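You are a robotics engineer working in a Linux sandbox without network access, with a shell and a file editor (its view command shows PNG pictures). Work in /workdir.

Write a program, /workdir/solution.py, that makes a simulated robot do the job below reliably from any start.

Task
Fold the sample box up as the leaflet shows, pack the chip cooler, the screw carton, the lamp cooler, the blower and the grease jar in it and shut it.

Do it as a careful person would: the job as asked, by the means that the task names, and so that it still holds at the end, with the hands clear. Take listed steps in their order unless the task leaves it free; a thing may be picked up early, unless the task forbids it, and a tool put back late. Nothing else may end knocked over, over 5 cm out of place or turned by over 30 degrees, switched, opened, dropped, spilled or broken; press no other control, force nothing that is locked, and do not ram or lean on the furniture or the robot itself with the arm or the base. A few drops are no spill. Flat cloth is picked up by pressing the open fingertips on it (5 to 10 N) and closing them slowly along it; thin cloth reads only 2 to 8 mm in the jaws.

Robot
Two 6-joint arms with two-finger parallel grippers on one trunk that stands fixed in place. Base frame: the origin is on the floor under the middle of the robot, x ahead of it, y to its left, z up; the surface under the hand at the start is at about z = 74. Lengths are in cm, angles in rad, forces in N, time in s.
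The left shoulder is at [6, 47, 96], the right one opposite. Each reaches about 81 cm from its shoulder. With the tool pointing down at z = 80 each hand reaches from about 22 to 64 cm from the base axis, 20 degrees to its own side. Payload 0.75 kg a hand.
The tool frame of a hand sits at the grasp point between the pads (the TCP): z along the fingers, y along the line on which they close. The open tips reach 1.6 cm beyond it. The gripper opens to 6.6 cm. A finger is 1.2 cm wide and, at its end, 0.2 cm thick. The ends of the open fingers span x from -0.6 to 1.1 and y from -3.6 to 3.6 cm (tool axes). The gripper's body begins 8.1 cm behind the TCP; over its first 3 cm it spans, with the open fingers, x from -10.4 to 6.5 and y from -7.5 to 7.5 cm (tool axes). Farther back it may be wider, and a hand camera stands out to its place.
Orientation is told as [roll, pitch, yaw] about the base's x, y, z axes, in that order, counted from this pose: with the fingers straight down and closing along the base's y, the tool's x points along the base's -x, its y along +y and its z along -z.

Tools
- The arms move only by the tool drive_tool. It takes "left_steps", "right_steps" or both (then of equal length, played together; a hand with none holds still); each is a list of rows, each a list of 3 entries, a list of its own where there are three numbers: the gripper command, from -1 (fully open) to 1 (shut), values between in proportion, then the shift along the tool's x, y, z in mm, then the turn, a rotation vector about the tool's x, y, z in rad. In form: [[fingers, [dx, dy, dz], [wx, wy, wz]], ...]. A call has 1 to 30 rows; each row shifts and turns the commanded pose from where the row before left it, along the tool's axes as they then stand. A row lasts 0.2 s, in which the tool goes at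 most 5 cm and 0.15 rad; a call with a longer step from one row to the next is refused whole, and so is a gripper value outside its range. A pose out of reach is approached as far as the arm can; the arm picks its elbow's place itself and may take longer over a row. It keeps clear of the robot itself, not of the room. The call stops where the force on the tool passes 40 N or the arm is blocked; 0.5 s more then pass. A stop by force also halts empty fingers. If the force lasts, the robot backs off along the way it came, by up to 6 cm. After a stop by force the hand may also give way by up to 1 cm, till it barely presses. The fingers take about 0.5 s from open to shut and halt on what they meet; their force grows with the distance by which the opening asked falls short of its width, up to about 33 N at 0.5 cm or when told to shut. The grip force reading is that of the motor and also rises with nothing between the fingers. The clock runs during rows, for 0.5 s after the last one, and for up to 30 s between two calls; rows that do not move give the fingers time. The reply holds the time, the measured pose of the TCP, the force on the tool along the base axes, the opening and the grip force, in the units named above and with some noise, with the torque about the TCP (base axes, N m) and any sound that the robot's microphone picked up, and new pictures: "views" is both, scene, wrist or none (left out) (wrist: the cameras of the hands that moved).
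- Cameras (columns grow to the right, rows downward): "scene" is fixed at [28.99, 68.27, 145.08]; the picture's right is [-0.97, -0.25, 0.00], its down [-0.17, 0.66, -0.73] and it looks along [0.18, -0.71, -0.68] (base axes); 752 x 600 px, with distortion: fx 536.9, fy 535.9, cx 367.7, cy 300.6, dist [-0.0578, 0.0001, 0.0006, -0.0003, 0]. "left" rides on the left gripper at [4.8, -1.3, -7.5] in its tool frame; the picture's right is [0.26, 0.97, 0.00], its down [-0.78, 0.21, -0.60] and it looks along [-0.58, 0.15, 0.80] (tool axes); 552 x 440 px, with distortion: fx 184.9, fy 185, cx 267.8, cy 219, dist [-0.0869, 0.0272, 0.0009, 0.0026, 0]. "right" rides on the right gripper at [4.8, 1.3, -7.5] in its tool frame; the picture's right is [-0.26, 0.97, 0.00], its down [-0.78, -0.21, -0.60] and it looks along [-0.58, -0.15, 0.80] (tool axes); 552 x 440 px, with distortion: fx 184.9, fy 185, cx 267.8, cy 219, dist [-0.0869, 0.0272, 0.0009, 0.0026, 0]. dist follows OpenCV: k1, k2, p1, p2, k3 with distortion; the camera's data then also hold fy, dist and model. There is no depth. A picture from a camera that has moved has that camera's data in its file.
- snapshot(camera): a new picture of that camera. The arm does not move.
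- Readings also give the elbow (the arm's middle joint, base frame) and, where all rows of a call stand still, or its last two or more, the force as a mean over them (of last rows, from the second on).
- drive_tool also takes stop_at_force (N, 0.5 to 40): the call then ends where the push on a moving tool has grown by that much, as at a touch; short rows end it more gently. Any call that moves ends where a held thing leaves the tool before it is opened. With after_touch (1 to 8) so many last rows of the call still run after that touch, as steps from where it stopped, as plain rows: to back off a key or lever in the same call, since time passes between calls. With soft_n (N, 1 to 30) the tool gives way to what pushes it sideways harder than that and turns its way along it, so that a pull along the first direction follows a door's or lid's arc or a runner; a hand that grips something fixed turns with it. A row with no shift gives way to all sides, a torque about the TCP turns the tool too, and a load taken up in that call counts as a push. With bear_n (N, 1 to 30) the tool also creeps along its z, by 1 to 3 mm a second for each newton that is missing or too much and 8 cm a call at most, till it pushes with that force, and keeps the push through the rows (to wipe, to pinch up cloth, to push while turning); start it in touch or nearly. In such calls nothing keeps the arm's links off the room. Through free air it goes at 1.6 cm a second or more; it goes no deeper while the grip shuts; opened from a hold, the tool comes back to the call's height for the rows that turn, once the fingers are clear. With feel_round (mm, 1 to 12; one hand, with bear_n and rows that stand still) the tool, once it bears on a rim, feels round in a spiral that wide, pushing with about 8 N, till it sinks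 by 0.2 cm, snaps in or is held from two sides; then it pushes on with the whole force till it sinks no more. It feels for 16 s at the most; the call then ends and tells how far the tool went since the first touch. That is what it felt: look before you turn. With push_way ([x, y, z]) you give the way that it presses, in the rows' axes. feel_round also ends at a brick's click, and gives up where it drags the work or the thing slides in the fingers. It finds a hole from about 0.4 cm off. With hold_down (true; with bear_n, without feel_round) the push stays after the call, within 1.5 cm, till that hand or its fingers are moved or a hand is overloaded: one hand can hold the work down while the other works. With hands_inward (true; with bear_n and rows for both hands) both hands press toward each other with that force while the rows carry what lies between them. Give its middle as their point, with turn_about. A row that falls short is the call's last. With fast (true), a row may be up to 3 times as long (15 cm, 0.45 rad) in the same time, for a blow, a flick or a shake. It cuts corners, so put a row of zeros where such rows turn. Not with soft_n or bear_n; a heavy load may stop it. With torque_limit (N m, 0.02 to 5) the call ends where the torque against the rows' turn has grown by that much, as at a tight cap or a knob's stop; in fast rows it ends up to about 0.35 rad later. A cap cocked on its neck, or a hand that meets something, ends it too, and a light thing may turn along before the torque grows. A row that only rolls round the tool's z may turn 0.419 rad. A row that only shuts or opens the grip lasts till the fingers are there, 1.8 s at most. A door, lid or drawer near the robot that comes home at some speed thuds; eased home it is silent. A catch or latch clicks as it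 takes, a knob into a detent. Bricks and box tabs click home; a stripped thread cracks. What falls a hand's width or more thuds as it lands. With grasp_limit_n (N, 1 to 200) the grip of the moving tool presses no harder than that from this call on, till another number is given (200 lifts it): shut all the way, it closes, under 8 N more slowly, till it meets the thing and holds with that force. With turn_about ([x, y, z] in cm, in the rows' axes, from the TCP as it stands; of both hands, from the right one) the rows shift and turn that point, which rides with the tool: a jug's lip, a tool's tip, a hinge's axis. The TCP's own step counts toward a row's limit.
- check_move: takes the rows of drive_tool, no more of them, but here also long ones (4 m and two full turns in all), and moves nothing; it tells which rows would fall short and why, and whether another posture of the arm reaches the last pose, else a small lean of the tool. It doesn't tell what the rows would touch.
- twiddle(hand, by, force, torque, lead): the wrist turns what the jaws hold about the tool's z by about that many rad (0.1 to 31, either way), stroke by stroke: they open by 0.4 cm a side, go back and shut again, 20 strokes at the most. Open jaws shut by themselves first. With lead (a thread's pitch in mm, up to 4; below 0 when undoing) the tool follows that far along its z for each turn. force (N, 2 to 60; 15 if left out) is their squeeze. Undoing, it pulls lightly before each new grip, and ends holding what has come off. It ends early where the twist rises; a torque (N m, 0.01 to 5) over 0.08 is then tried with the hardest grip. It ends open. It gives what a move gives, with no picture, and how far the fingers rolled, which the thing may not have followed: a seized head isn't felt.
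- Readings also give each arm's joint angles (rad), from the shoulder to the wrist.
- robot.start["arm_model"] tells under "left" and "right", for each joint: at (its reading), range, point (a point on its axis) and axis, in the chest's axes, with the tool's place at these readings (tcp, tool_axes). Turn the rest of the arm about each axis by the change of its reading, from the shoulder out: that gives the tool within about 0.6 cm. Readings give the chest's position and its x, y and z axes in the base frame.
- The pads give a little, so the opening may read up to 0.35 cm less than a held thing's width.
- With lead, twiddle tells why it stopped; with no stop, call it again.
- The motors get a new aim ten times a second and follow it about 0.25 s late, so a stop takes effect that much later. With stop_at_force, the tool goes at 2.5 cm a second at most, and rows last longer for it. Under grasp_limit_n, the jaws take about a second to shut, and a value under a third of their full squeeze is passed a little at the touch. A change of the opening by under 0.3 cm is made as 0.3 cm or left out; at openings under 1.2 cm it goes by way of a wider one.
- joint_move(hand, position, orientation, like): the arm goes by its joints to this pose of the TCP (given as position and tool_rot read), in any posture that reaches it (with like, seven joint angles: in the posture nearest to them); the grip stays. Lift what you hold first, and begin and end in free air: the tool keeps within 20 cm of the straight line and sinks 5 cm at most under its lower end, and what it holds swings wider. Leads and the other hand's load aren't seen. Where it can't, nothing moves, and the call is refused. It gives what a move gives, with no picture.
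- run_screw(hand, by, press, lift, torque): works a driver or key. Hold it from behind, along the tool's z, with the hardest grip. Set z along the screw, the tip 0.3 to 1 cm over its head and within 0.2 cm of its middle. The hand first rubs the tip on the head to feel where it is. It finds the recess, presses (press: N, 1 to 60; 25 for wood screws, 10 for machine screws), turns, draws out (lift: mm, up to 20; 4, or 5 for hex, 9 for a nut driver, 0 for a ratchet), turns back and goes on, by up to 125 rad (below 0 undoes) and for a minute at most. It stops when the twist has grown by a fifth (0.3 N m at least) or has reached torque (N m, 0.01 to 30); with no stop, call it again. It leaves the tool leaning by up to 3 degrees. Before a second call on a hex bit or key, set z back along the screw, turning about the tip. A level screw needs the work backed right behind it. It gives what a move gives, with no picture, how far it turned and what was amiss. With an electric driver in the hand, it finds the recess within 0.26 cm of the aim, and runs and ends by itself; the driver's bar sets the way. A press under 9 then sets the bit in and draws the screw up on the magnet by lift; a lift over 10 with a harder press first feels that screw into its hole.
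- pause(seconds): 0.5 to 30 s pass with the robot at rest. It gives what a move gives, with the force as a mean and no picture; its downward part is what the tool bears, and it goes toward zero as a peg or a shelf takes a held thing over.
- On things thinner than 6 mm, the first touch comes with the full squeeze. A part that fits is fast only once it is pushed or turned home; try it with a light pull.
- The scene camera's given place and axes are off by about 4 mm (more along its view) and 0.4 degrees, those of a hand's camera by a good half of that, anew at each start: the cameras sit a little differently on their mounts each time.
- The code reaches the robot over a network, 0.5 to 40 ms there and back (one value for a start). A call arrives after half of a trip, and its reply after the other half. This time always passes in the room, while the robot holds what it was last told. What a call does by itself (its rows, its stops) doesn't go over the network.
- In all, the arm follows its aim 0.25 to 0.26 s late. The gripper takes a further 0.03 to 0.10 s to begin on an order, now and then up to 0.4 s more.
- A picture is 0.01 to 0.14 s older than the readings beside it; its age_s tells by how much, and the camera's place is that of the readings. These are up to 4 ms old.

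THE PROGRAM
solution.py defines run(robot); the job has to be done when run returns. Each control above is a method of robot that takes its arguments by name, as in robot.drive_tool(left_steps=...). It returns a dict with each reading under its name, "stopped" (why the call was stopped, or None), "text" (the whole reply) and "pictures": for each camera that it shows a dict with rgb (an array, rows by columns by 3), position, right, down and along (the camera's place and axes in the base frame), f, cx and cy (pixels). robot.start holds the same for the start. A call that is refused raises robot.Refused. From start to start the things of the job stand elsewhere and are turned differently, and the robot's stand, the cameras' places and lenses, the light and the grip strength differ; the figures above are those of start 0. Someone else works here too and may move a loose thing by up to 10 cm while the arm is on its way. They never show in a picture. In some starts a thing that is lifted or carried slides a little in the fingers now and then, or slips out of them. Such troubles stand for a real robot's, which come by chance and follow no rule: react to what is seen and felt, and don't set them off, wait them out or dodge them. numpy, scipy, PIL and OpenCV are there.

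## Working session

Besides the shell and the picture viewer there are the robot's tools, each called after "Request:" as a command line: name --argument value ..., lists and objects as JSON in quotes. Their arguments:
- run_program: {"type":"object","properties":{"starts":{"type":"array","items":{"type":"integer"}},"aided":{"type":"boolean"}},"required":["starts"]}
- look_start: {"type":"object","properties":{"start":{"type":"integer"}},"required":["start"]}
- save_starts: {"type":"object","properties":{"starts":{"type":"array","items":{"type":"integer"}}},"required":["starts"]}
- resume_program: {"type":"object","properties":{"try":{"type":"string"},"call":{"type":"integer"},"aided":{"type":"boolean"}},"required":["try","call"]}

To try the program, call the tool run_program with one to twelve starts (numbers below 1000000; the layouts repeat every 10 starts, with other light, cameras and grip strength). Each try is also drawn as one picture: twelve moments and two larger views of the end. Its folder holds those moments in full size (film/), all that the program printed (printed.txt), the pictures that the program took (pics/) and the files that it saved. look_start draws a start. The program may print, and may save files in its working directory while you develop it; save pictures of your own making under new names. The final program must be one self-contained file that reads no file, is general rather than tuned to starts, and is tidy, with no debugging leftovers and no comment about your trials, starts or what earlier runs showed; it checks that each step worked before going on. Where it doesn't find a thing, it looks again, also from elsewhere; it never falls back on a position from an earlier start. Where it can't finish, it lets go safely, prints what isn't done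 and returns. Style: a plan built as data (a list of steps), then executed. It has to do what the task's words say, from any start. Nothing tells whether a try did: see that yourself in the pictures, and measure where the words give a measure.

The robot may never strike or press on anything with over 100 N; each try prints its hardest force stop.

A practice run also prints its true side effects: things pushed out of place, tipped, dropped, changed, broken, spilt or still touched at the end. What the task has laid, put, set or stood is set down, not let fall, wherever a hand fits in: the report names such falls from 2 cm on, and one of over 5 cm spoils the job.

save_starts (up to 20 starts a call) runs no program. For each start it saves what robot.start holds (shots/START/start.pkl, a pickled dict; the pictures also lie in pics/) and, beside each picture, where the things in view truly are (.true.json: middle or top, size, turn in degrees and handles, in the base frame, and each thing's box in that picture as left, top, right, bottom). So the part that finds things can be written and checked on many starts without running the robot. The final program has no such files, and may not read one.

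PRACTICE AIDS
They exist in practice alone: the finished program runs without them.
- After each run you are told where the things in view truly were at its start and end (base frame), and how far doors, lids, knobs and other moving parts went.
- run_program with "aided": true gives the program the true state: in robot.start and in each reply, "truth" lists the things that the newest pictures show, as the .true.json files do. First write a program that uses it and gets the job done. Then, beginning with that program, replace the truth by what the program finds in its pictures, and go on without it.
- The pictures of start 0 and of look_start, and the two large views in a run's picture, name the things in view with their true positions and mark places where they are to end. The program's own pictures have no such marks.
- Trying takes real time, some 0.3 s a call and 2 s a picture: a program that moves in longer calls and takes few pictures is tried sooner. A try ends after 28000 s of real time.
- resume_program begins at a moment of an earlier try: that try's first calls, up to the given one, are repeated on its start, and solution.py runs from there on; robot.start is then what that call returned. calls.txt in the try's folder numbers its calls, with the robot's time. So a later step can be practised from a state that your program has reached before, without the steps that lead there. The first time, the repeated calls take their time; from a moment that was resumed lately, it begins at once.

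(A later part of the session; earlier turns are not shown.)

```bash
cd /workdir/dev; cat base.py model.py arm.py
```

```text
import math
import re
from collections import namedtuple
import numpy as np
import cv2
from scipy.ndimage import map_coordinates
from scipy.optimize import least_squares
from scipy.spatial.distance import cdist
from scipy.spatial.transform import Rotation as Rot

R0 = np.diag([-1.0, 1.0, -1.0])
HANDS = ('left', 'right')
rad = math.radians


def unit(v):
    v = np.asarray(v, float)
    return v / np.linalg.norm(v)


def rotv(v):
    return Rot.from_rotvec(np.asarray(v, float)).as_matrix()


def logr(R):
    return Rot.from_matrix(R).as_rotvec()


def pose(R, p):
    T = np.eye(4)
    T[:3, :3] = R
    T[:3, 3] = p
    return T


def inv(T):
    return pose(T[:3, :3].T, -T[:3, :3].T @ T[:3, 3])


def xf(T, p):
    return np.asarray(p, float) @ T[:3, :3].T + T[:3, 3]


def frame(z, y):
    z = unit(z)
    y = np.asarray(y, float)
    y = unit(y - z * (y @ z))
    return np.column_stack([np.cross(y, z), y, z])


def read_pose(r, h):
    return pose(Rot.from_euler('xyz', r[h + '_tool_rot']).as_matrix() @ R0, r[h + '_position'])


def blend(A, B, t):
    return pose(A[:3, :3] @ rotv(t * logr(A[:3, :3].T @ B[:3, :3])), A[:3, 3] * (1 - t) + B[:3, 3] * t)


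def row(g, A, B):
    D = inv(A) @ B
    return [float(g), [float(v) for v in D[:3, 3] * 10], [float(v) for v in logr(D[:3, :3])]]


def nudge(x):
    """A small pose from six numbers: rotation vector, then shift."""
    return pose(rotv(x[:3]), x[3:])


def unnudge(T):
    return np.r_[logr(T[:3, :3]), T[:3, 3]]


def moved(T, shift):
    return pose(T[:3, :3], T[:3, 3] + shift)


def raised(T, h):
    return moved(T, [0, 0, h])


def backed(T, d):
    return T @ pose(np.eye(3), [0, 0, -d])
TABLE = 74.0
CARD = 0.28
HX, HY, WALL = 10.15, 8.65, 5.12


def mirrored(pts):
    return [(-x, y) for x, y in pts]


def whole(pts):
    return pts + mirrored(pts)[::-1]


SIDE = [(HX, -8.33), (15.27, -8.33), (15.27, 8.33), (HX, 8.33)]
EAR = [(10.45, 8.33), (15.08, 8.33), (15.08, 12.4), (14.2, 14.2), (10.45, 14.2)]
FRONT_EAR = [(10.45, -8.33), (15.08, -8.33), (15.08, -12.5), (14.2, -14.35), (10.45, -14.35)]
WING = [(9.65, 14.35), (10.9, 14.7), (12.2, 15.8), (13.97, 19.0), (13.97, 27.7), (9.65, 29.48)]
# name: (parent, a point on the crease, the way the panel runs from it, outline on the flat blank)
PANELS = {
    'base': (None, None, None, whole([(HX, -HY), (HX, HY)])),
    'near': ('base', (-HX, 0), (-1, 0), mirrored(SIDE)),
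    'far': ('base', (HX, 0), (1, 0), SIDE),
    'near_front': ('near', (0, -8.33), (0, -1), mirrored(FRONT_EAR)),
    'far_front': ('far', (0, -8.33), (0, -1), FRONT_EAR),
    'near_back': ('near', (0, 8.33), (0, 1), mirrored(EAR)),
    'far_back': ('far', (0, 8.33), (0, 1), EAR),
    'front': ('base', (0, -HY), (0, -1), whole([(10.22, -13.77), (10.22, -HY)])),
    'rim': ('front', (0, -13.77), (0, -1), whole([(9.9, -14.44), (9.9, -13.77)])),
    'inner': ('rim', (0, -14.44), (0, -1), whole([(9.75, -19.42), (9.75, -14.44)])),
    'back': ('base', (0, HY), (0, 1), whole([(HX, HY), (HX, 13.77)])),
    'lid': ('back', (0, 13.77), (0, 1), whole([(9.65, 13.77), (9.65, 30.05)])),
    'near_wing': ('lid', (-9.65, 0), (-1, 0), mirrored(WING)),
    'far_wing': ('lid', (9.65, 0), (1, 0), WING),
    'tuck': ('lid', (0, 30.05), (0, 1), whole([(9.15, 30.05), (8.0, 34.35)])),
}
NAMES = list(PANELS)
IX = {n: i for i, n in enumerate(NAMES)}
SLOT = [(3.8, -8.2), (7.4, -8.2), (7.4, -7.78), (3.8, -7.78)]


def outline(name):
    P = np.array(PANELS[name][3], float)
    Q = np.roll(P, -1, 0)
    return P if np.sum(P[:, 0] * Q[:, 1] - P[:, 1] * Q[:, 0]) > 0 else P[::-1]


OUTLINES = [outline(n) for n in NAMES]


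def panel_frames(B, q):
    """Where each panel's flat coordinates lie, for base pose B and crease angles q (degrees)."""
    F = [B]
    for i, n in enumerate(NAMES[1:], 1):
        parent, p, d, _ = PANELS[n]
        a = rad(q[i])
        c, s = math.cos(a), math.sin(a)
        u, w = np.array([d[0], d[1], 0.0]), np.array([0, 0, 1.0])
        R = np.eye(3) + (c - 1) * (np.outer(u, u) + np.outer(w, w)) + s * (np.outer(w, u) - np.outer(u, w))
        p = np.array([p[0], p[1], 0.0])
        F.append(F[IX[parent]] @ pose(R, p - R @ p))
    return np.array(F)


def edge_samples(gap=0.6):
    """Points on the cut edges (kind 0) and creases (kind 1): panel, x, y, outward x, y, kind."""
    out = []
    for i, P in enumerate(OUTLINES):
        for a, b in zip(P, np.roll(P, -1, 0)):
            L = np.linalg.norm(b - a)
            t = (b - a) / L
            n = np.array([t[1], -t[0]])
            k = max(1, int(L / gap))
            for f in (np.arange(k) + 0.5) / k:
                p = a + f * (b - a)
                other = [j for j, Q in enumerate(OUTLINES) if j != i and within(Q, (p + 0.03 * n)[None])[0]]
                if NAMES[i] == 'inner' and n[1] < -0.9 and 3.95 < abs(p[0]) < 7.3:
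                    p = p + 0.3 * n
                out.append([i, *p, *n, other[0] if other else -1])
    for sx in (1, -1):
        for x in np.arange(4.05, 7.2, 0.5):
            out += [[0, sx * x, SLOT[0][1], 0, 1, -1], [0, sx * x, SLOT[2][1], 0, -1, -1]]
        out += [[0, sx * SLOT[0][0], -7.97, sx, 0, -1], [0, sx * SLOT[1][0], -7.97, -sx, 0, -1]]
    return np.array(out)


def within(P, pts, margin=0.0):
    E = np.roll(P, -1, 0) - P
    N = np.c_[E[:, 1], -E[:, 0]] / np.linalg.norm(E, axis=1)[:, None]
    return np.all(pts @ N.T - np.sum(N * P, 1) < margin, axis=1)


EDGES = edge_samples()


def box_pose(x, y, yaw):
    return pose(rotv([0, 0, rad(yaw)]), [x, y, TABLE + CARD / 2])
TIP = np.array([0.38, 0.0, 1.6])
OPEN = 6.6


def grip(width):
    return float(np.clip(1 - 2 * width / OPEN, -1, 1))


class Arm:
    """One arm: follows paths given for its true pose, allowing for sag, friction and calibration."""
    SAG = np.array([0, 5.1, 2.4, 2.4, 2.8, 0]) * 1e-3
    DRAG = np.array([2.7, 6.8, 2.5, 4.0, 3.5, 3.0]) * 1e-3
    STIFF = np.array([45.0, 250, 220, 10, 37, 10])
    LOAD_DRAG = np.array([0, 2.7, 2.8, 0, 2.0, 0]) * 1e-3

    def __init__(s, start, hand):
        s.hand, s.chain = hand, Chain(start, hand)
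        s.side = 1 if s.chain.S[1] > 0 else -1
        s.offsets, s.shift, s.mount = np.zeros(6), np.zeros(3), np.eye(4)
        s.width, s.push, s.finger = OPEN, np.zeros(3), 0
        s.bias, s.unsure = np.zeros((2, 6)), True
        s.update(start)
        s.cmd, s.q_aim, s.way = s.read.copy(), s.q.copy(), np.zeros(6)

    def update(s, r):
        s.read = read_pose(r, s.hand)
        s.q = s.chain.ik(s.read, s.chain.read(r[s.hand + '_joint angles']))[0]
        s.gap, s.force = r[s.hand + '_grip_width'], np.array(r[s.hand + '_force'])

    def true(s, q):
        T = s.chain.fk(q + s.offsets)
        T[:3, 3] += s.shift
        return T

    def joints(s, T, near):
        q, over = s.chain.ik(pose(T[:3, :3], T[:3, 3] - s.shift), near)
        return q - s.offsets, over

    @property
    def now(s):
        return s.true(s.q)

    @property
    def aim(s):
        return s.true(s.q_aim)

    def weight(s, q):
        E, W, T, A = s.chain.links(q)
        u, f, z = (E - s.chain.S) / s.chain.L[0], (W - E) / s.chain.L[1], T[:3, 2] - 0.4 * T[:3, 0]
        arms = np.array([z, 3.7 * u + 2.1 * f + z, 2.1 * f + z, z, z, z])
        return np.sum(A * np.cross(arms, [0, 0, -1.0]), 1)

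    def lag(s, q, way):
        g = s.weight(q)
        learnt = s.bias[0] * (1 + way) / 2 + s.bias[1] * (1 - way) / 2
        return s.SAG * g - way * (s.DRAG + s.LOAD_DRAG * np.abs(g)) + learnt

    def give(s, q, F, gap):
        """How far the joints give under a force at the fingertip that touches."""
        J, tip = s.chain.jacobian(q), s.chain.fk(q)[:3, :3] @ (TIP + [0, s.finger * gap / 2, 0])
        return (J[:3].T @ F + J[3:].T @ np.cross(tip, F)) / 100 / s.STIFF

    def pressing(s, T, F):
        """The pose to aim at so that the shut fingertips, held up at T, press with force F."""
        q = s.joints(T, None)[0]
        return s.true(q + s.give(q, np.array(F, float), 0))

    def rows(s, poses, widths, pushes):
        out, at = [], s.q_aim
        for T, w, F in zip(poses, widths, pushes):
            q, _ = s.joints(T, s.q_aim)
            moved = np.abs(q - at) > 0.0015
            s.way = np.where(moved, np.sign(q - at), s.way)
            at = np.where(moved, q, at)
            relief = 1 - np.array([0, 0.5, 0, 0, 0, 0]) * min(1.0, -F[2] / 12)
            C = s.chain.fk(q - s.lag(q, s.way * relief) + s.give(q, F, w or s.gap))
            out.append((grip(w), C))
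            s.q_aim, s.width, s.push = q, w, F
        return out

    def learn(s):
        miss = np.clip(s.q - s.q_aim, -0.012, 0.012)
        s.bias[0] += 0.15 * miss * (s.way > 0) * [1, 1, 1, 0, 1, 0]
        s.bias[1] += 0.15 * miss * (s.way < 0) * [1, 1, 1, 0, 1, 0]


def span(A, B, speed, turn=None):
    """Rows needed from A to B at this speed (cm a row)."""
    D = inv(A) @ B
    return max(np.linalg.norm(D[:3, 3]) / speed, np.linalg.norm(logr(D[:3, :3])) / (turn or min(0.11, 0.08 * speed)))


class Rig:
    def __init__(s, robot):
        s.robot, s.last = robot, robot.start
        s.arms = {h: Arm(robot.start, h) for h in HANDS}
        s.left, s.right = s.arms['left'], s.arms['right']
        s.clicks = 0

    def move(s, paths, speed=2.0, width=None, push=None, free=False, views=None, rest=0, laden=False, **options):
        """Takes one or both hands through their lists of poses (of equal length) together."""
        paths = {a: [a.aim] + list(p if isinstance(p, list) else [p]) for a, p in paths.items()}
        count, times = len(next(iter(paths.values()))), []
        for k in range(count - 1):
            n = max(1, math.ceil(max(span(p[k], p[k + 1], speed) for p in paths.values()) - 1e-6))
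            times += [(k, (i + 1) / n) for i in range(n)]
        goals, shares = {}, np.minimum(1, np.arange(1, len(times) + rest + 1) / len(times))
        times += times[-1:] * rest
        for a, p in paths.items():
            w = [a.width] + list(width) if np.ndim(width) else [a.width if width is None else width] * count
            F = np.asarray((push or {}).get(a, a.push), float)
            goals[a] = a.rows([blend(p[k], p[k + 1], t) for k, t in times], [w[k] + t * (w[k + 1] - w[k]) for k, t in times],
                              [a.push + t * (F - a.push) for t in shares])
        r = s.play(goals, views, laden, options)
        if free and not r['stopped']:
            for a in paths:
                a.learn()
        return r

    def play(s, goals, views, laden, options):
        """Sends each hand's (grip, commanded pose) goals as rows; only a laden hand heeds a thing leaving its jaws."""
        done, total = 0, len(next(iter(goals.values())))
        for call in range(total + 3):
            steps, at, index = {a: [] for a in goals}, {a: a.cmd for a in goals}, []
            for k in range(done, total):
                n = math.ceil(max(span(at[a], g[k][1], 4.9, 0.147) for a, g in goals.items()) + 1e-9)
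                if len(index) + n > 30:
                    break
                for a, g in goals.items():
                    way = [blend(at[a], g[k][1], i / n) for i in range(n + 1)]
                    steps[a] += [row(g[k][0], A, B) for A, B in zip(way, way[1:])]
                    at[a] = way[-1]
                index += [k] * n
            done, idle = index[-1] + 1, {a: a.read for a in s.arms.values() if a not in goals}
            r = s.take(s.robot.drive_tool(**{a.hand + '_steps': rows for a, rows in steps.items()}, **options,
                                          **({'views': views} if views and done == total else {})))
            short = [a for a in goals if any(k.startswith(a.hand + ' hand out of reach') for k in r)]
            for a in goals:
                a.cmd, a.unsure = (a.read.copy(), True) if r['stopped'] else (at[a], a.unsure)
            for a in idle if r['stopped'] else ():
                s.renew(a, idle[a])
            if r['stopped'] and 'left the tool' in r['stopped'] and not laden:
                done = index[int(re.search(r'row (\d+)', r['stopped'])[1]) - 1]
            elif r['stopped'] or short:
                for a in goals:
                    a.q_aim, a.way, a.push, a.width = a.q.copy(), np.zeros(6), np.zeros(3), a.gap
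                for a in short:
                    s.settle(a)
                return dict(r, stopped=r['stopped'] or 'out of reach')
            if done == total:
                break
        return r

    def insist(s, arm, limit, rounds=2):
        """Pushes harder, up to a limit, while a load keeps the fingertips from their aim; returns how far off they stay."""
        for k in range(rounds + 1):
            miss = xf(arm.aim, TIP) - xf(arm.now, TIP)
            if np.linalg.norm(miss) < 0.25 or k == rounds:
                return np.linalg.norm(miss)
            yields = np.array([xf(arm.true(arm.q + arm.give(arm.q, F, 0)), TIP) - xf(arm.now, TIP) for F in np.eye(3)]).T
            F = arm.push + np.linalg.solve(yields, miss)
            s.move({arm: arm.aim}, push={arm: F * min(1, limit / np.linalg.norm(F))}, rest=1)

    def renew(s, a, measured):
        """Gives an idle hand its commanded pose back, which a stop of the other hand has set to the measured one."""
        way = [blend(measured, a.cmd, t) for t in np.linspace(0, 1, 4)]
        r = s.take(s.robot.drive_tool(**{a.hand + '_steps': [row(grip(a.width), A, B) for A, B in zip(way, way[1:])]}))
        if r['stopped']:
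            a.cmd, a.unsure = a.read.copy(), True

    def settle(s, a):
        """Pins down the commanded pose, which the readings only trail."""
        e = Rot.from_matrix(a.read[:3, :3] @ R0).as_euler('xyz')
        a.cmd = a.read.copy()
        try:
            s.take(s.robot.joint_move(hand=a.hand, position=[float(v) for v in a.cmd[:3, 3]], orientation=[float(v) for v in e]))
        except s.robot.Refused:
            return
        a.q_aim, a.way, a.push, a.unsure = a.q.copy(), np.zeros(6), np.zeros(3), False

    def take(s, r):
        s.last = r
        for a in s.arms.values():
            a.update(r)
        s.clicks += r.get('heard', '').count('click')
        return r


def tip_pose(R, p, tip=TIP):
    return pose(R, np.asarray(p, float) - R @ tip)


def lean(az, tilt):
    az, tilt = rad(az), rad(tilt)
    return np.array([math.sin(tilt) * math.cos(az), math.sin(tilt) * math.sin(az), -math.cos(tilt)])
```

```bash
cd /workdir/dev; cat job.py fold.py
```

```text
class Failed(Exception):
    pass


class Bench:
    """The robot at its table: getting about, calibrating and keeping track of the box."""

    def __init__(s, robot):
        s.rig = Rig(robot)
        s.left, s.right = s.rig.left, s.rig.right
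        s.box, s.scene, s.goods = None, None, {}

    def other(s, arm):
        return s.right if arm is s.left else s.left

    def things(s, without=()):
        """Points on the box and the loose things, without the named panels and things."""
        box = [skin(s.box.frames(), without)] if s.box else []
        return np.vstack([[[0, 0, 0]]] + box + [good_points(n, place) for n, place in s.goods.items() if n not in without])

    def go(s, arm, goal, width=None, margin=1.5, **options):
        """Takes a hand to a pose through free air, by way of higher poses where the direct way isn't clear."""
        if arm.unsure:
            s.rig.settle(arm)
        things, start, best = s.things(), arm.aim, (-np.inf, None)
        gaps = {arm.width, arm.width if width is None else width}
        inward = unit(arm.chain.S - start[:3, 3]) * [1, 1, 0]
        for h, back in ((0, 0), (5, 0), (10, 0), (16, 0), (10, 10), (20, 12)):
            via = [pose(T[:3, :3], raised(T, h)[:3, 3] + back * inward) for T in (start, goal)] if h else []
            q = [arm.q_aim] + [arm.joints(T, None)[0] for T in via + [goal]]
            path = []
            for a, b in zip(q, q[1:]):
                n = 1 + int(span(arm.true(a), arm.true(b), 3.0) + 2 * np.abs(b - a).max())
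                path += list(np.linspace(a, b, n + 1)[1:])
            room = [min(clearance(arm, c, g, things, s.other(arm)) for g in gaps) for c in path]
            worth = min(room) - min(margin, room[-1] - 0.1, clearance(arm, q[0], arm.width, things, s.other(arm)) - 0.1)
            if worth > best[0]:
                best = worth, path
            if worth >= 0:
                break
        if best[0] < -0.5:
            note('tight way', round(best[0], 1))
        return s.rig.move({arm: [arm.true(c) for c in best[1]]}, **{'speed': 4.0, 'free': True, 'width': width, **options})

    def park(s, arm, **options):
        return s.go(arm, tip_pose(frame(lean(0, 0), [0, 1, 0]), [33, 44 * arm.side, 96]), **options)

    def view(s, camera):
        """A picture from a hand's camera or the scene's, placed as calibrated."""
        arm = s.rig.arms.get(camera)
        view = View(s.rig.robot.snapshot(camera=camera)['pictures'][camera], arm)
        if arm:
            view.T = arm.now @ view.seat @ arm.mount
        elif s.scene is not None:
            view.T = s.scene
        return view

    def survey_poses(s, arm, count):
        """Easy poses over the blank that differ as much as may be in their joint angles."""
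        rng, options = np.random.default_rng(1), []
        for p in rng.uniform([-12, 5 * arm.side - 13, 6, -180, 0, -180], [12, 5 * arm.side + 13 + 8 * (arm.side > 0), 12, 180, 40, 180], (700, 6)):
            T = tip_pose(frame(lean(p[3], p[4]), lean(p[5], 90)), xf(s.box.pose, p[:3]))
            ahead = units(xf(inv(T), xf(s.box.pose, FLAT)) - [4.8, 0, -7.5])
            if strain(arm, T) < 0.4 and np.sum((ahead[:, 2] > 0.6) & (ahead[:, 0] > -0.55)) > 80:
                options.append((T, arm.joints(T, None)[0] * [3, 3, 3, 1.5, 2, 1]))
        chosen = [options[0]]
        while len(chosen) < count:
            chosen.append(max(options, key=lambda o: min(np.linalg.norm(o[1] - c[1]) for c in chosen)))
        return [T for T, q in sorted(chosen, key=lambda o: o[1][5])]

    def survey(s):
        """Finds the flat blank and, by looking at it from many poses, how the arms differ from their readings."""
        for arm in (s.left, s.right):
            s.park(arm, width=OPEN)
        for attempt in range(4):
            s.scene, s.box = None, None
            scene = s.view('scene')
            s.box = Box(find_blank(scene))
            first = sight_blank(scene, s.box.pose, 0.005)
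            if not first:
                continue
            sights, fingers = [(scene, *first)], []
            for arm in (s.right, s.left):
                views = []
                for T in s.survey_poses(arm, 8):
                    s.go(arm, T, margin=3, rest=1)
                    views.append(s.view(arm.hand))
                    seen = sight_blank(views[-1], s.box.pose, 0.1)
                    sights += [(views[-1], *seen)] if seen else []
                fingers.append((views[0], sight_fingers(views)))
                s.park(arm)
            last = sight_blank(s.view('scene'), s.box.pose, 0.005)
            still = last and np.abs(xf(last[0] @ inv(first[0]), FLAT) - FLAT)[:, :2].max() < 0.4
            note('survey', [sum(v.arm is a for v, *_ in sights) for a in (s.left, s.right)], still)
            if still and all(sum(v.arm is a for v, *_ in sights) >= 5 for a in (s.left, s.right)):
                s.box = Box(calibrate([s.left, s.right], sights, fingers, s.box.state[:3]))
                s.scene = s.box.pose @ first[0]
                return
        raise Failed('the flat box was not found')

    def look(s, *arms, slid=1.0):
        """Updates the box's place and angles from the scene's camera and those of the given hands."""
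        sights = [Sight(s.view(c)) for c in ['scene'] + [a.hand for a in arms]]
        before, tries = (s.box.state.copy(), s.box.doubt.copy()), []
        for doubt, shift in [(slid, (0, 0))] + [(3.0, (x, y)) for x in (0, -6, 6) for y in (0, -6, 6)]:
            s.box.state, s.box.doubt = before[0].copy(), before[1].copy()
            s.box.state[:2] += shift
            count, share = s.box.fit(sights, doubt)
            tries.append((count, share, s.box.state, s.box.doubt))
            if slid <= 0.5 or (share > 0.6 and count > 120):
                break
        count, share, s.box.state, s.box.doubt = max(tries, key=lambda t: t[0])
        seen(s, sights, count, share, len(tries))
        return share

    def floor(s, spot):
        x, y, _ = xf(inv(s.box.pose), [*spot, TABLE])
        return TABLE + CARD * (abs(x) < HX and abs(y) < HY)

    def sight_goods(s, view, names=GOODS):
        """Takes over the places of the things that a picture shows well, and returns their names."""
        found = []
        for name in names:
            (place, quality), period = find_good(view, name, s.floor), GOODS[name].period
            if quality > 0.7:
                before = s.goods.get(name, place)[3]
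                place[3] = before + (period and (place[3] - before + period / 2) % period - period / 2)
                s.goods[name] = place
                found.append(name)
            spotted(s, view, name, place, quality)
        return found

    def search(s, name):
        """Looks for a thing whose place isn't known, first from where the hand is and then from other places."""
        arm = s.right
        for spot in [None, None] + [(44, -24), (*(s.box.state[:2] - [4, 6]),), (52, -28), (38, -30), (46, -14), (34, -14), (48, -40)]:
            if name in s.goods:
                return
            if spot is not None:
                azimuth = math.degrees(math.atan2(*(spot - arm.chain.S[:2])[::-1]))
                s.go(arm, tip_pose(frame(lean(azimuth, 15), lean(azimuth + 90, 90)), [*spot, TABLE + 15]), rest=1, width=OPEN)
            elif arm.width < OPEN:
                s.rig.move({arm: arm.aim}, width=OPEN, rest=2)
            for camera in ('right', 'scene'):
                s.sight_goods(s.view(camera), [n for n in GOODS if n not in s.goods])
        if name not in s.goods:
            raise Failed(f'the {name} was not found')

    def find_goods(s):
        s.sight_goods(s.view('scene'))
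        for name in GOODS:
            s.search(name)
        s.park(s.right)
# flap: (its width, the stretch of its crease where the free edge runs straight)
FLAPS = {'near': (WALL, -6.5, 6.5), 'far': (WALL, -6.5, 6.5), 'near_wing': (4.32, 20.0, 26.5), 'far_wing': (4.32, 20.0, 26.5),
         'tuck': (4.3, -6.5, 6.5), 'near_back': (5.87, -12.5, -12.5), 'far_back': (5.87, 12.5, 12.5)}
EAR_WIDTH = 4.93
FLIPS = (1, -1)
FLOOR = CARD / 2


def gap_for(width, angle, u, lean):
    """The opening at which jaws astride a crease hold its flap at this angle."""
    a, p = rad(angle), rad(lean)
    along, normal, closing = np.array([[math.cos(a), math.sin(a)], [math.sin(a), -math.cos(a)], [math.cos(p), math.sin(p)]])
    tip = np.array([u, FLOOR + 0.2 * max(0.0, closing[1])])
    if angle < 90 + lean:
        return (width * along + CARD / 2 * normal - tip) @ closing
    return (CARD / 2 - tip @ normal) / (closing @ normal)


def bend_for(rest):
    """How far a crease has to be bent so that it springs back to this angle."""
    return 15 + rest / 0.6


def rest_after(bend):
    return 0.6 * (bend - 15)


class Folder(Bench):
    """Folds the flaps that one hand can manage, and moves the box to where that hand works well."""

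    def stance(s, arm, name, spots, stations):
        """At which spot along a crease, and which way round, the jaws best go through these (u, lean, gap) stations."""
        F, things = s.box.frames(), s.things([name] + [n for n in NAMES if PANELS[n][0] == name])

        def cost(at, flip):
            H = crease(F, name, at)
            return sum(strain(arm, astride(H, u, 0.1, lean, gap, flip), things) for u, lean, gap in stations) + \
                0.01 * (at - np.mean(spots)) ** 2 + 0.03 * abs(arm.joints(astride(H, 0, 0, 0, OPEN, flip), None)[0][5] - arm.q[5])
        at, flip = min(((at, flip) for at in spots for flip in FLIPS), key=lambda c: cost(*c))
        note('stance', name, round(at, 1), flip, round(cost(at, flip), 1))
        return at, flip

    def purchase(s, name, stroke):
        """What to take a side by, as (flap, width, spots): lying flat on the table, its own edge gives a finger too little hold."""
        ear, (width, lo, hi) = name + '_back', FLAPS[name]
        if s.box[name] > 5:
            return name, width, np.linspace(lo, hi, 7)
        jut, at = min((xf(crease(s.box.frames(), name, at), [width, 0, 0])[0], at) for at in (lo, hi))
        if jut < TABLE_EDGE + 0.5 and stroke % 4 == 0:
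            return name, width, [at]
        return (name, EAR_WIDTH, [10.4]) if s.box[ear] > 7 else (ear, FLAPS[ear][0], FLAPS[ear][1:2])

    def lift_side(s, name, rest, place=None):
        """Takes a side off the table, stroke by stroke, until it stands high enough to be pinched."""
        arm = s.left
        for stroke in range(14):
            if s.box[name] > rest:
                return
            if place and (np.abs(s.box.state[:3] - place) > [4.5, 4, 8]).any():
                s.carry(place)
            flap, width, spots = s.purchase(name, stroke)
            first, last = (-8 if s.box[name] < 5 and width == WALL else -3), (32 if name == 'near' else 39)
            at, flip = s.stance(arm, flap, spots, [(-1.5, first, OPEN), (-1.5, last, 5)])
            s.go(arm, astride(crease(s.box.frames(), flap, at), -3, 9, 0, OPEN, flip), width=OPEN, rest=1)
            s.look(arm)
            angle, H = max(0.0, s.box[flap]), crease(s.box.frames(), flap, at)
            reached = s.lift_stroke(arm, H, flip, width, angle, 110 if flap == name else 36, first, last)
            s.let_go(arm, H, flip)
            s.box.expect(flap, max(angle, rest_after(reached)), 12)
            s.look(arm)
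        raise Failed(f'the {name} side could not be lifted off the table')

    def turn_side(s, name, place):
        """Pinches a raised side and bends it far over, so that it springs back to nearly upright."""
        arm = s.left

        def swing(T, first, last):
            H = crease(s.box.frames(), name, 0)
            return [H @ pose(ry(-rad(a - first)), [0, 0, 0]) @ inv(H) @ T for a in np.linspace(first, last, 7)]
        for attempt in range(3):
            s.carry(place)
            first = 90 + np.clip(s.box[name] - 60, -25, 0)
            handle, T = s.take_wall(arm, [name], lambda handle, T: 3 * effort(arm, swing(T, first, 144)[::3]), depth=2.7)
            path = swing(T, 90 + np.clip(s.box[name] - 60, -25, 0), 144 + 2 * attempt)
            s.rig.move({arm: path}, speed=1.5, rest=2)
            where(s, arm, 'over')
            s.rig.move({arm: path[-2:0:-1]}, speed=2)
            s.leave_wall(arm)
            s.box.expect(name, 76, 8)
            s.look(arm)
            if s.box[name] > 72:
                return
        raise Failed(f'the {name} side does not stay up')

    def pin(s, arm, H, flip, u, lean):
        """Sets the open jaws down astride a flap, snug against its edge, and presses the card on the table inside its crease."""
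        s.rig.move({arm: astride(H, u + 0.6, 1.0, lean, OPEN, flip)}, free=True)
        s.rig.move({arm: [astride(H, x, FLOOR + 0.05, lean, OPEN, flip) for x in (u + 0.6, u)]}, speed=0.4)
        arm.finger = -flip
        return not s.rig.move({arm: [astride(H, u, 0.1, lean, OPEN, flip)] * 2}, push={arm: [0, 0, -21]})['stopped']

    def lift_stroke(s, arm, H, flip, width, angle, bend, first, last):
        """The outer finger takes a low flap's edge up by friction as the hand leans; returns the bend reached."""
        u, reached = gap_for(width, angle, 0, 0) - 0.2 - OPEN, angle
        if not s.pin(arm, H, flip, u, first):
            return reached
        s.rig.move({arm: astride(H, u, 0.1, first, OPEN - 0.1, flip)}, width=0, grasp_limit_n=6 if bend < 40 else 6.5)
        tell(s, arm, H, flip, f'pin u{u:.1f}')
        u = gap_for(width, angle, 0, 0) - arm.gap
        leans = np.linspace(first, last, 43)
        hold = width * np.sin(rad(angle - first)) + u * np.sin(rad(first))
        angles = leans + np.degrees(np.arcsin(np.clip((hold - u * np.sin(np.radians(leans))) / width, -1, 1)))
        stations = [(a, p, gap_for(width, a, u, p)) for a, p in zip(angles, leans) if a < bend + 1]
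        for part in np.array_split(np.array(stations), 2):
            r = s.rig.move({arm: [astride(H, u, 0.1, p, g, flip) for a, p, g in part[::-5][::-1]]}, speed=1.2, push={arm: [0, 0, -18]})
            tell(s, arm, H, flip, f'lift {np.round(part[-1],1)}')
            if r['stopped'] or arm.gap < part[-1, 2] - 1:
                return (reached + part[-1, 0]) / 2
            reached = part[-1, 0]
        return reached

    def let_go(s, arm, H, flip):
        """Opens the jaws and rights the hand about the pinning fingertip, then lifts it off."""
        T = inv(H) @ arm.now
        u, lean = xf(T, [TIP[0], -flip * arm.gap / 2, TIP[2]])[0], math.degrees(math.atan2(T[0, 2], -T[2, 2]))
        s.rig.move({arm: astride(H, u, 0.1, lean, arm.gap, flip)}, push={arm: [0, 0, -10]})
        arm.width, gaps, leans = arm.gap, np.linspace(arm.gap, OPEN, 4)[1:], np.linspace(lean, 0, 4)[1:]
        s.rig.move({arm: [astride(H, u, 0.1, p, g, flip) for p, g in zip(leans, gaps)]}, width=gaps, grasp_limit_n=200)
        s.rig.move({arm: arm.aim}, push={arm: [0, 0, 0]})
        arm.finger = 0
        s.rig.move({arm: [astride(H, u, w, 0, OPEN, flip) for w in (2, 8)]}, speed=2.5, rest=1)

    def wall_grip(s, name, at, flip, slant, depth):
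        """Tool pose with the jaws on either face of a wall that stands at an angle, slanting along it."""
        lean = np.clip(s.box[name] - 60, -25, 0)
        R = ry(-rad(lean)) @ rotv([rad(slant), 0, 0]) @ frame([0, 0, -1], [flip, 0, 0])
        return crease(s.box.frames(), name, at) @ tip_pose(R, ry(-rad(lean)) @ [-0.3 * (name == 'front'), 0, depth + 0.01 * abs(slant)])

    def handles(s, *names):
        return [(n, at, flip, slant) for n in names if s.box[n] > 24 for at in (-4.5, -2, 0, 2, 4.5) for flip in FLIPS for slant in (-24, -12, 0, 12, 24)]

    def take_wall(s, arm, names, cost=lambda handle, T: 0.0, depth=1.9):
        """Pinches one of the named walls, in the way that costs least."""
        other, things = s.other(arm), s.things(names + ['rim', 'inner'] * ('front' in names))

        def total(handle):
            T = s.wall_grip(*handle, depth)
            return strain(arm, T, things) + crowding(arm, T, other, [other.aim]) + 0.02 * handle[1] ** 2 + (handle[3] / 30) ** 2 + cost(handle, T)
        best = min(s.handles(*names), key=total)
        note('take', best, round(total(best), 1))
        s.go(arm, backed(s.wall_grip(*best, depth), 7), width=OPEN, rest=1)
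        s.look(arm)
        T = s.wall_grip(*best, depth)
        s.rig.move({arm: T}, speed=1.5)
        s.rig.move({arm: [T] * 6}, width=np.linspace(5.5, 0, 6), grasp_limit_n=200, rest=1)
        where(s, arm, 'took')
        if s.box[best[0]] < rest_after(65):
            s.box.expect(best[0], rest_after(65), 8)
        return best, T

    def leave_wall(s, arm):
        s.rig.move({arm: arm.aim}, width=5, grasp_limit_n=200, push={arm: [0, 0, 0]}, rest=1)
        s.rig.move({arm: backed(arm.aim, 7)}, width=OPEN, rest=1)

    def moved_with_box(s, T, place):
        return box_pose(*place) @ inv(s.box.pose) @ T

    def drag(s, arm, place):
        """Draws the box, which this hand has pinched, over the table to a place."""
        goal = s.moved_with_box(arm.aim, place)
        s.rig.move({arm: [raised(arm.aim, 0.4), raised(goal, 0.4), goal]}, speed=2.0, rest=1)
        s.box.state[:3] = place
        s.box.state[:2] += arm.now[:2, 3] - goal[:2, 3]

    def tipped(s, T, angle):
        """Where a pose that rides with the box lies when the box is tipped about its far edge."""
        hinge = crease(s.box.frames(), 'far', 0)
        return hinge @ pose(ry(rad(angle)), [0, 0, 0]) @ inv(hinge) @ T

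    def carry(s, place):
        """Takes the box by a standing side and draws it to a place."""
        arm = s.left
        for attempt in range(3 if s.handles('near', 'far') else 0):
            if (np.abs(s.box.state[:3] - place) < [1.5, 1.5, 4]).all():
                return True
            s.take_wall(arm, ['near', 'far'], lambda handle, T: 2 * effort(arm, [T, s.moved_with_box(T, place)]))
            s.drag(arm, place)
            s.leave_wall(arm)
            s.look(arm, slid=2.0)
        return (np.abs(s.box.state[:3] - place) < [3, 3, 6]).all()

    def move_box(s, place):
        if not s.carry(place):
            raise Failed('the box could not be moved to where the hands reach it')
```

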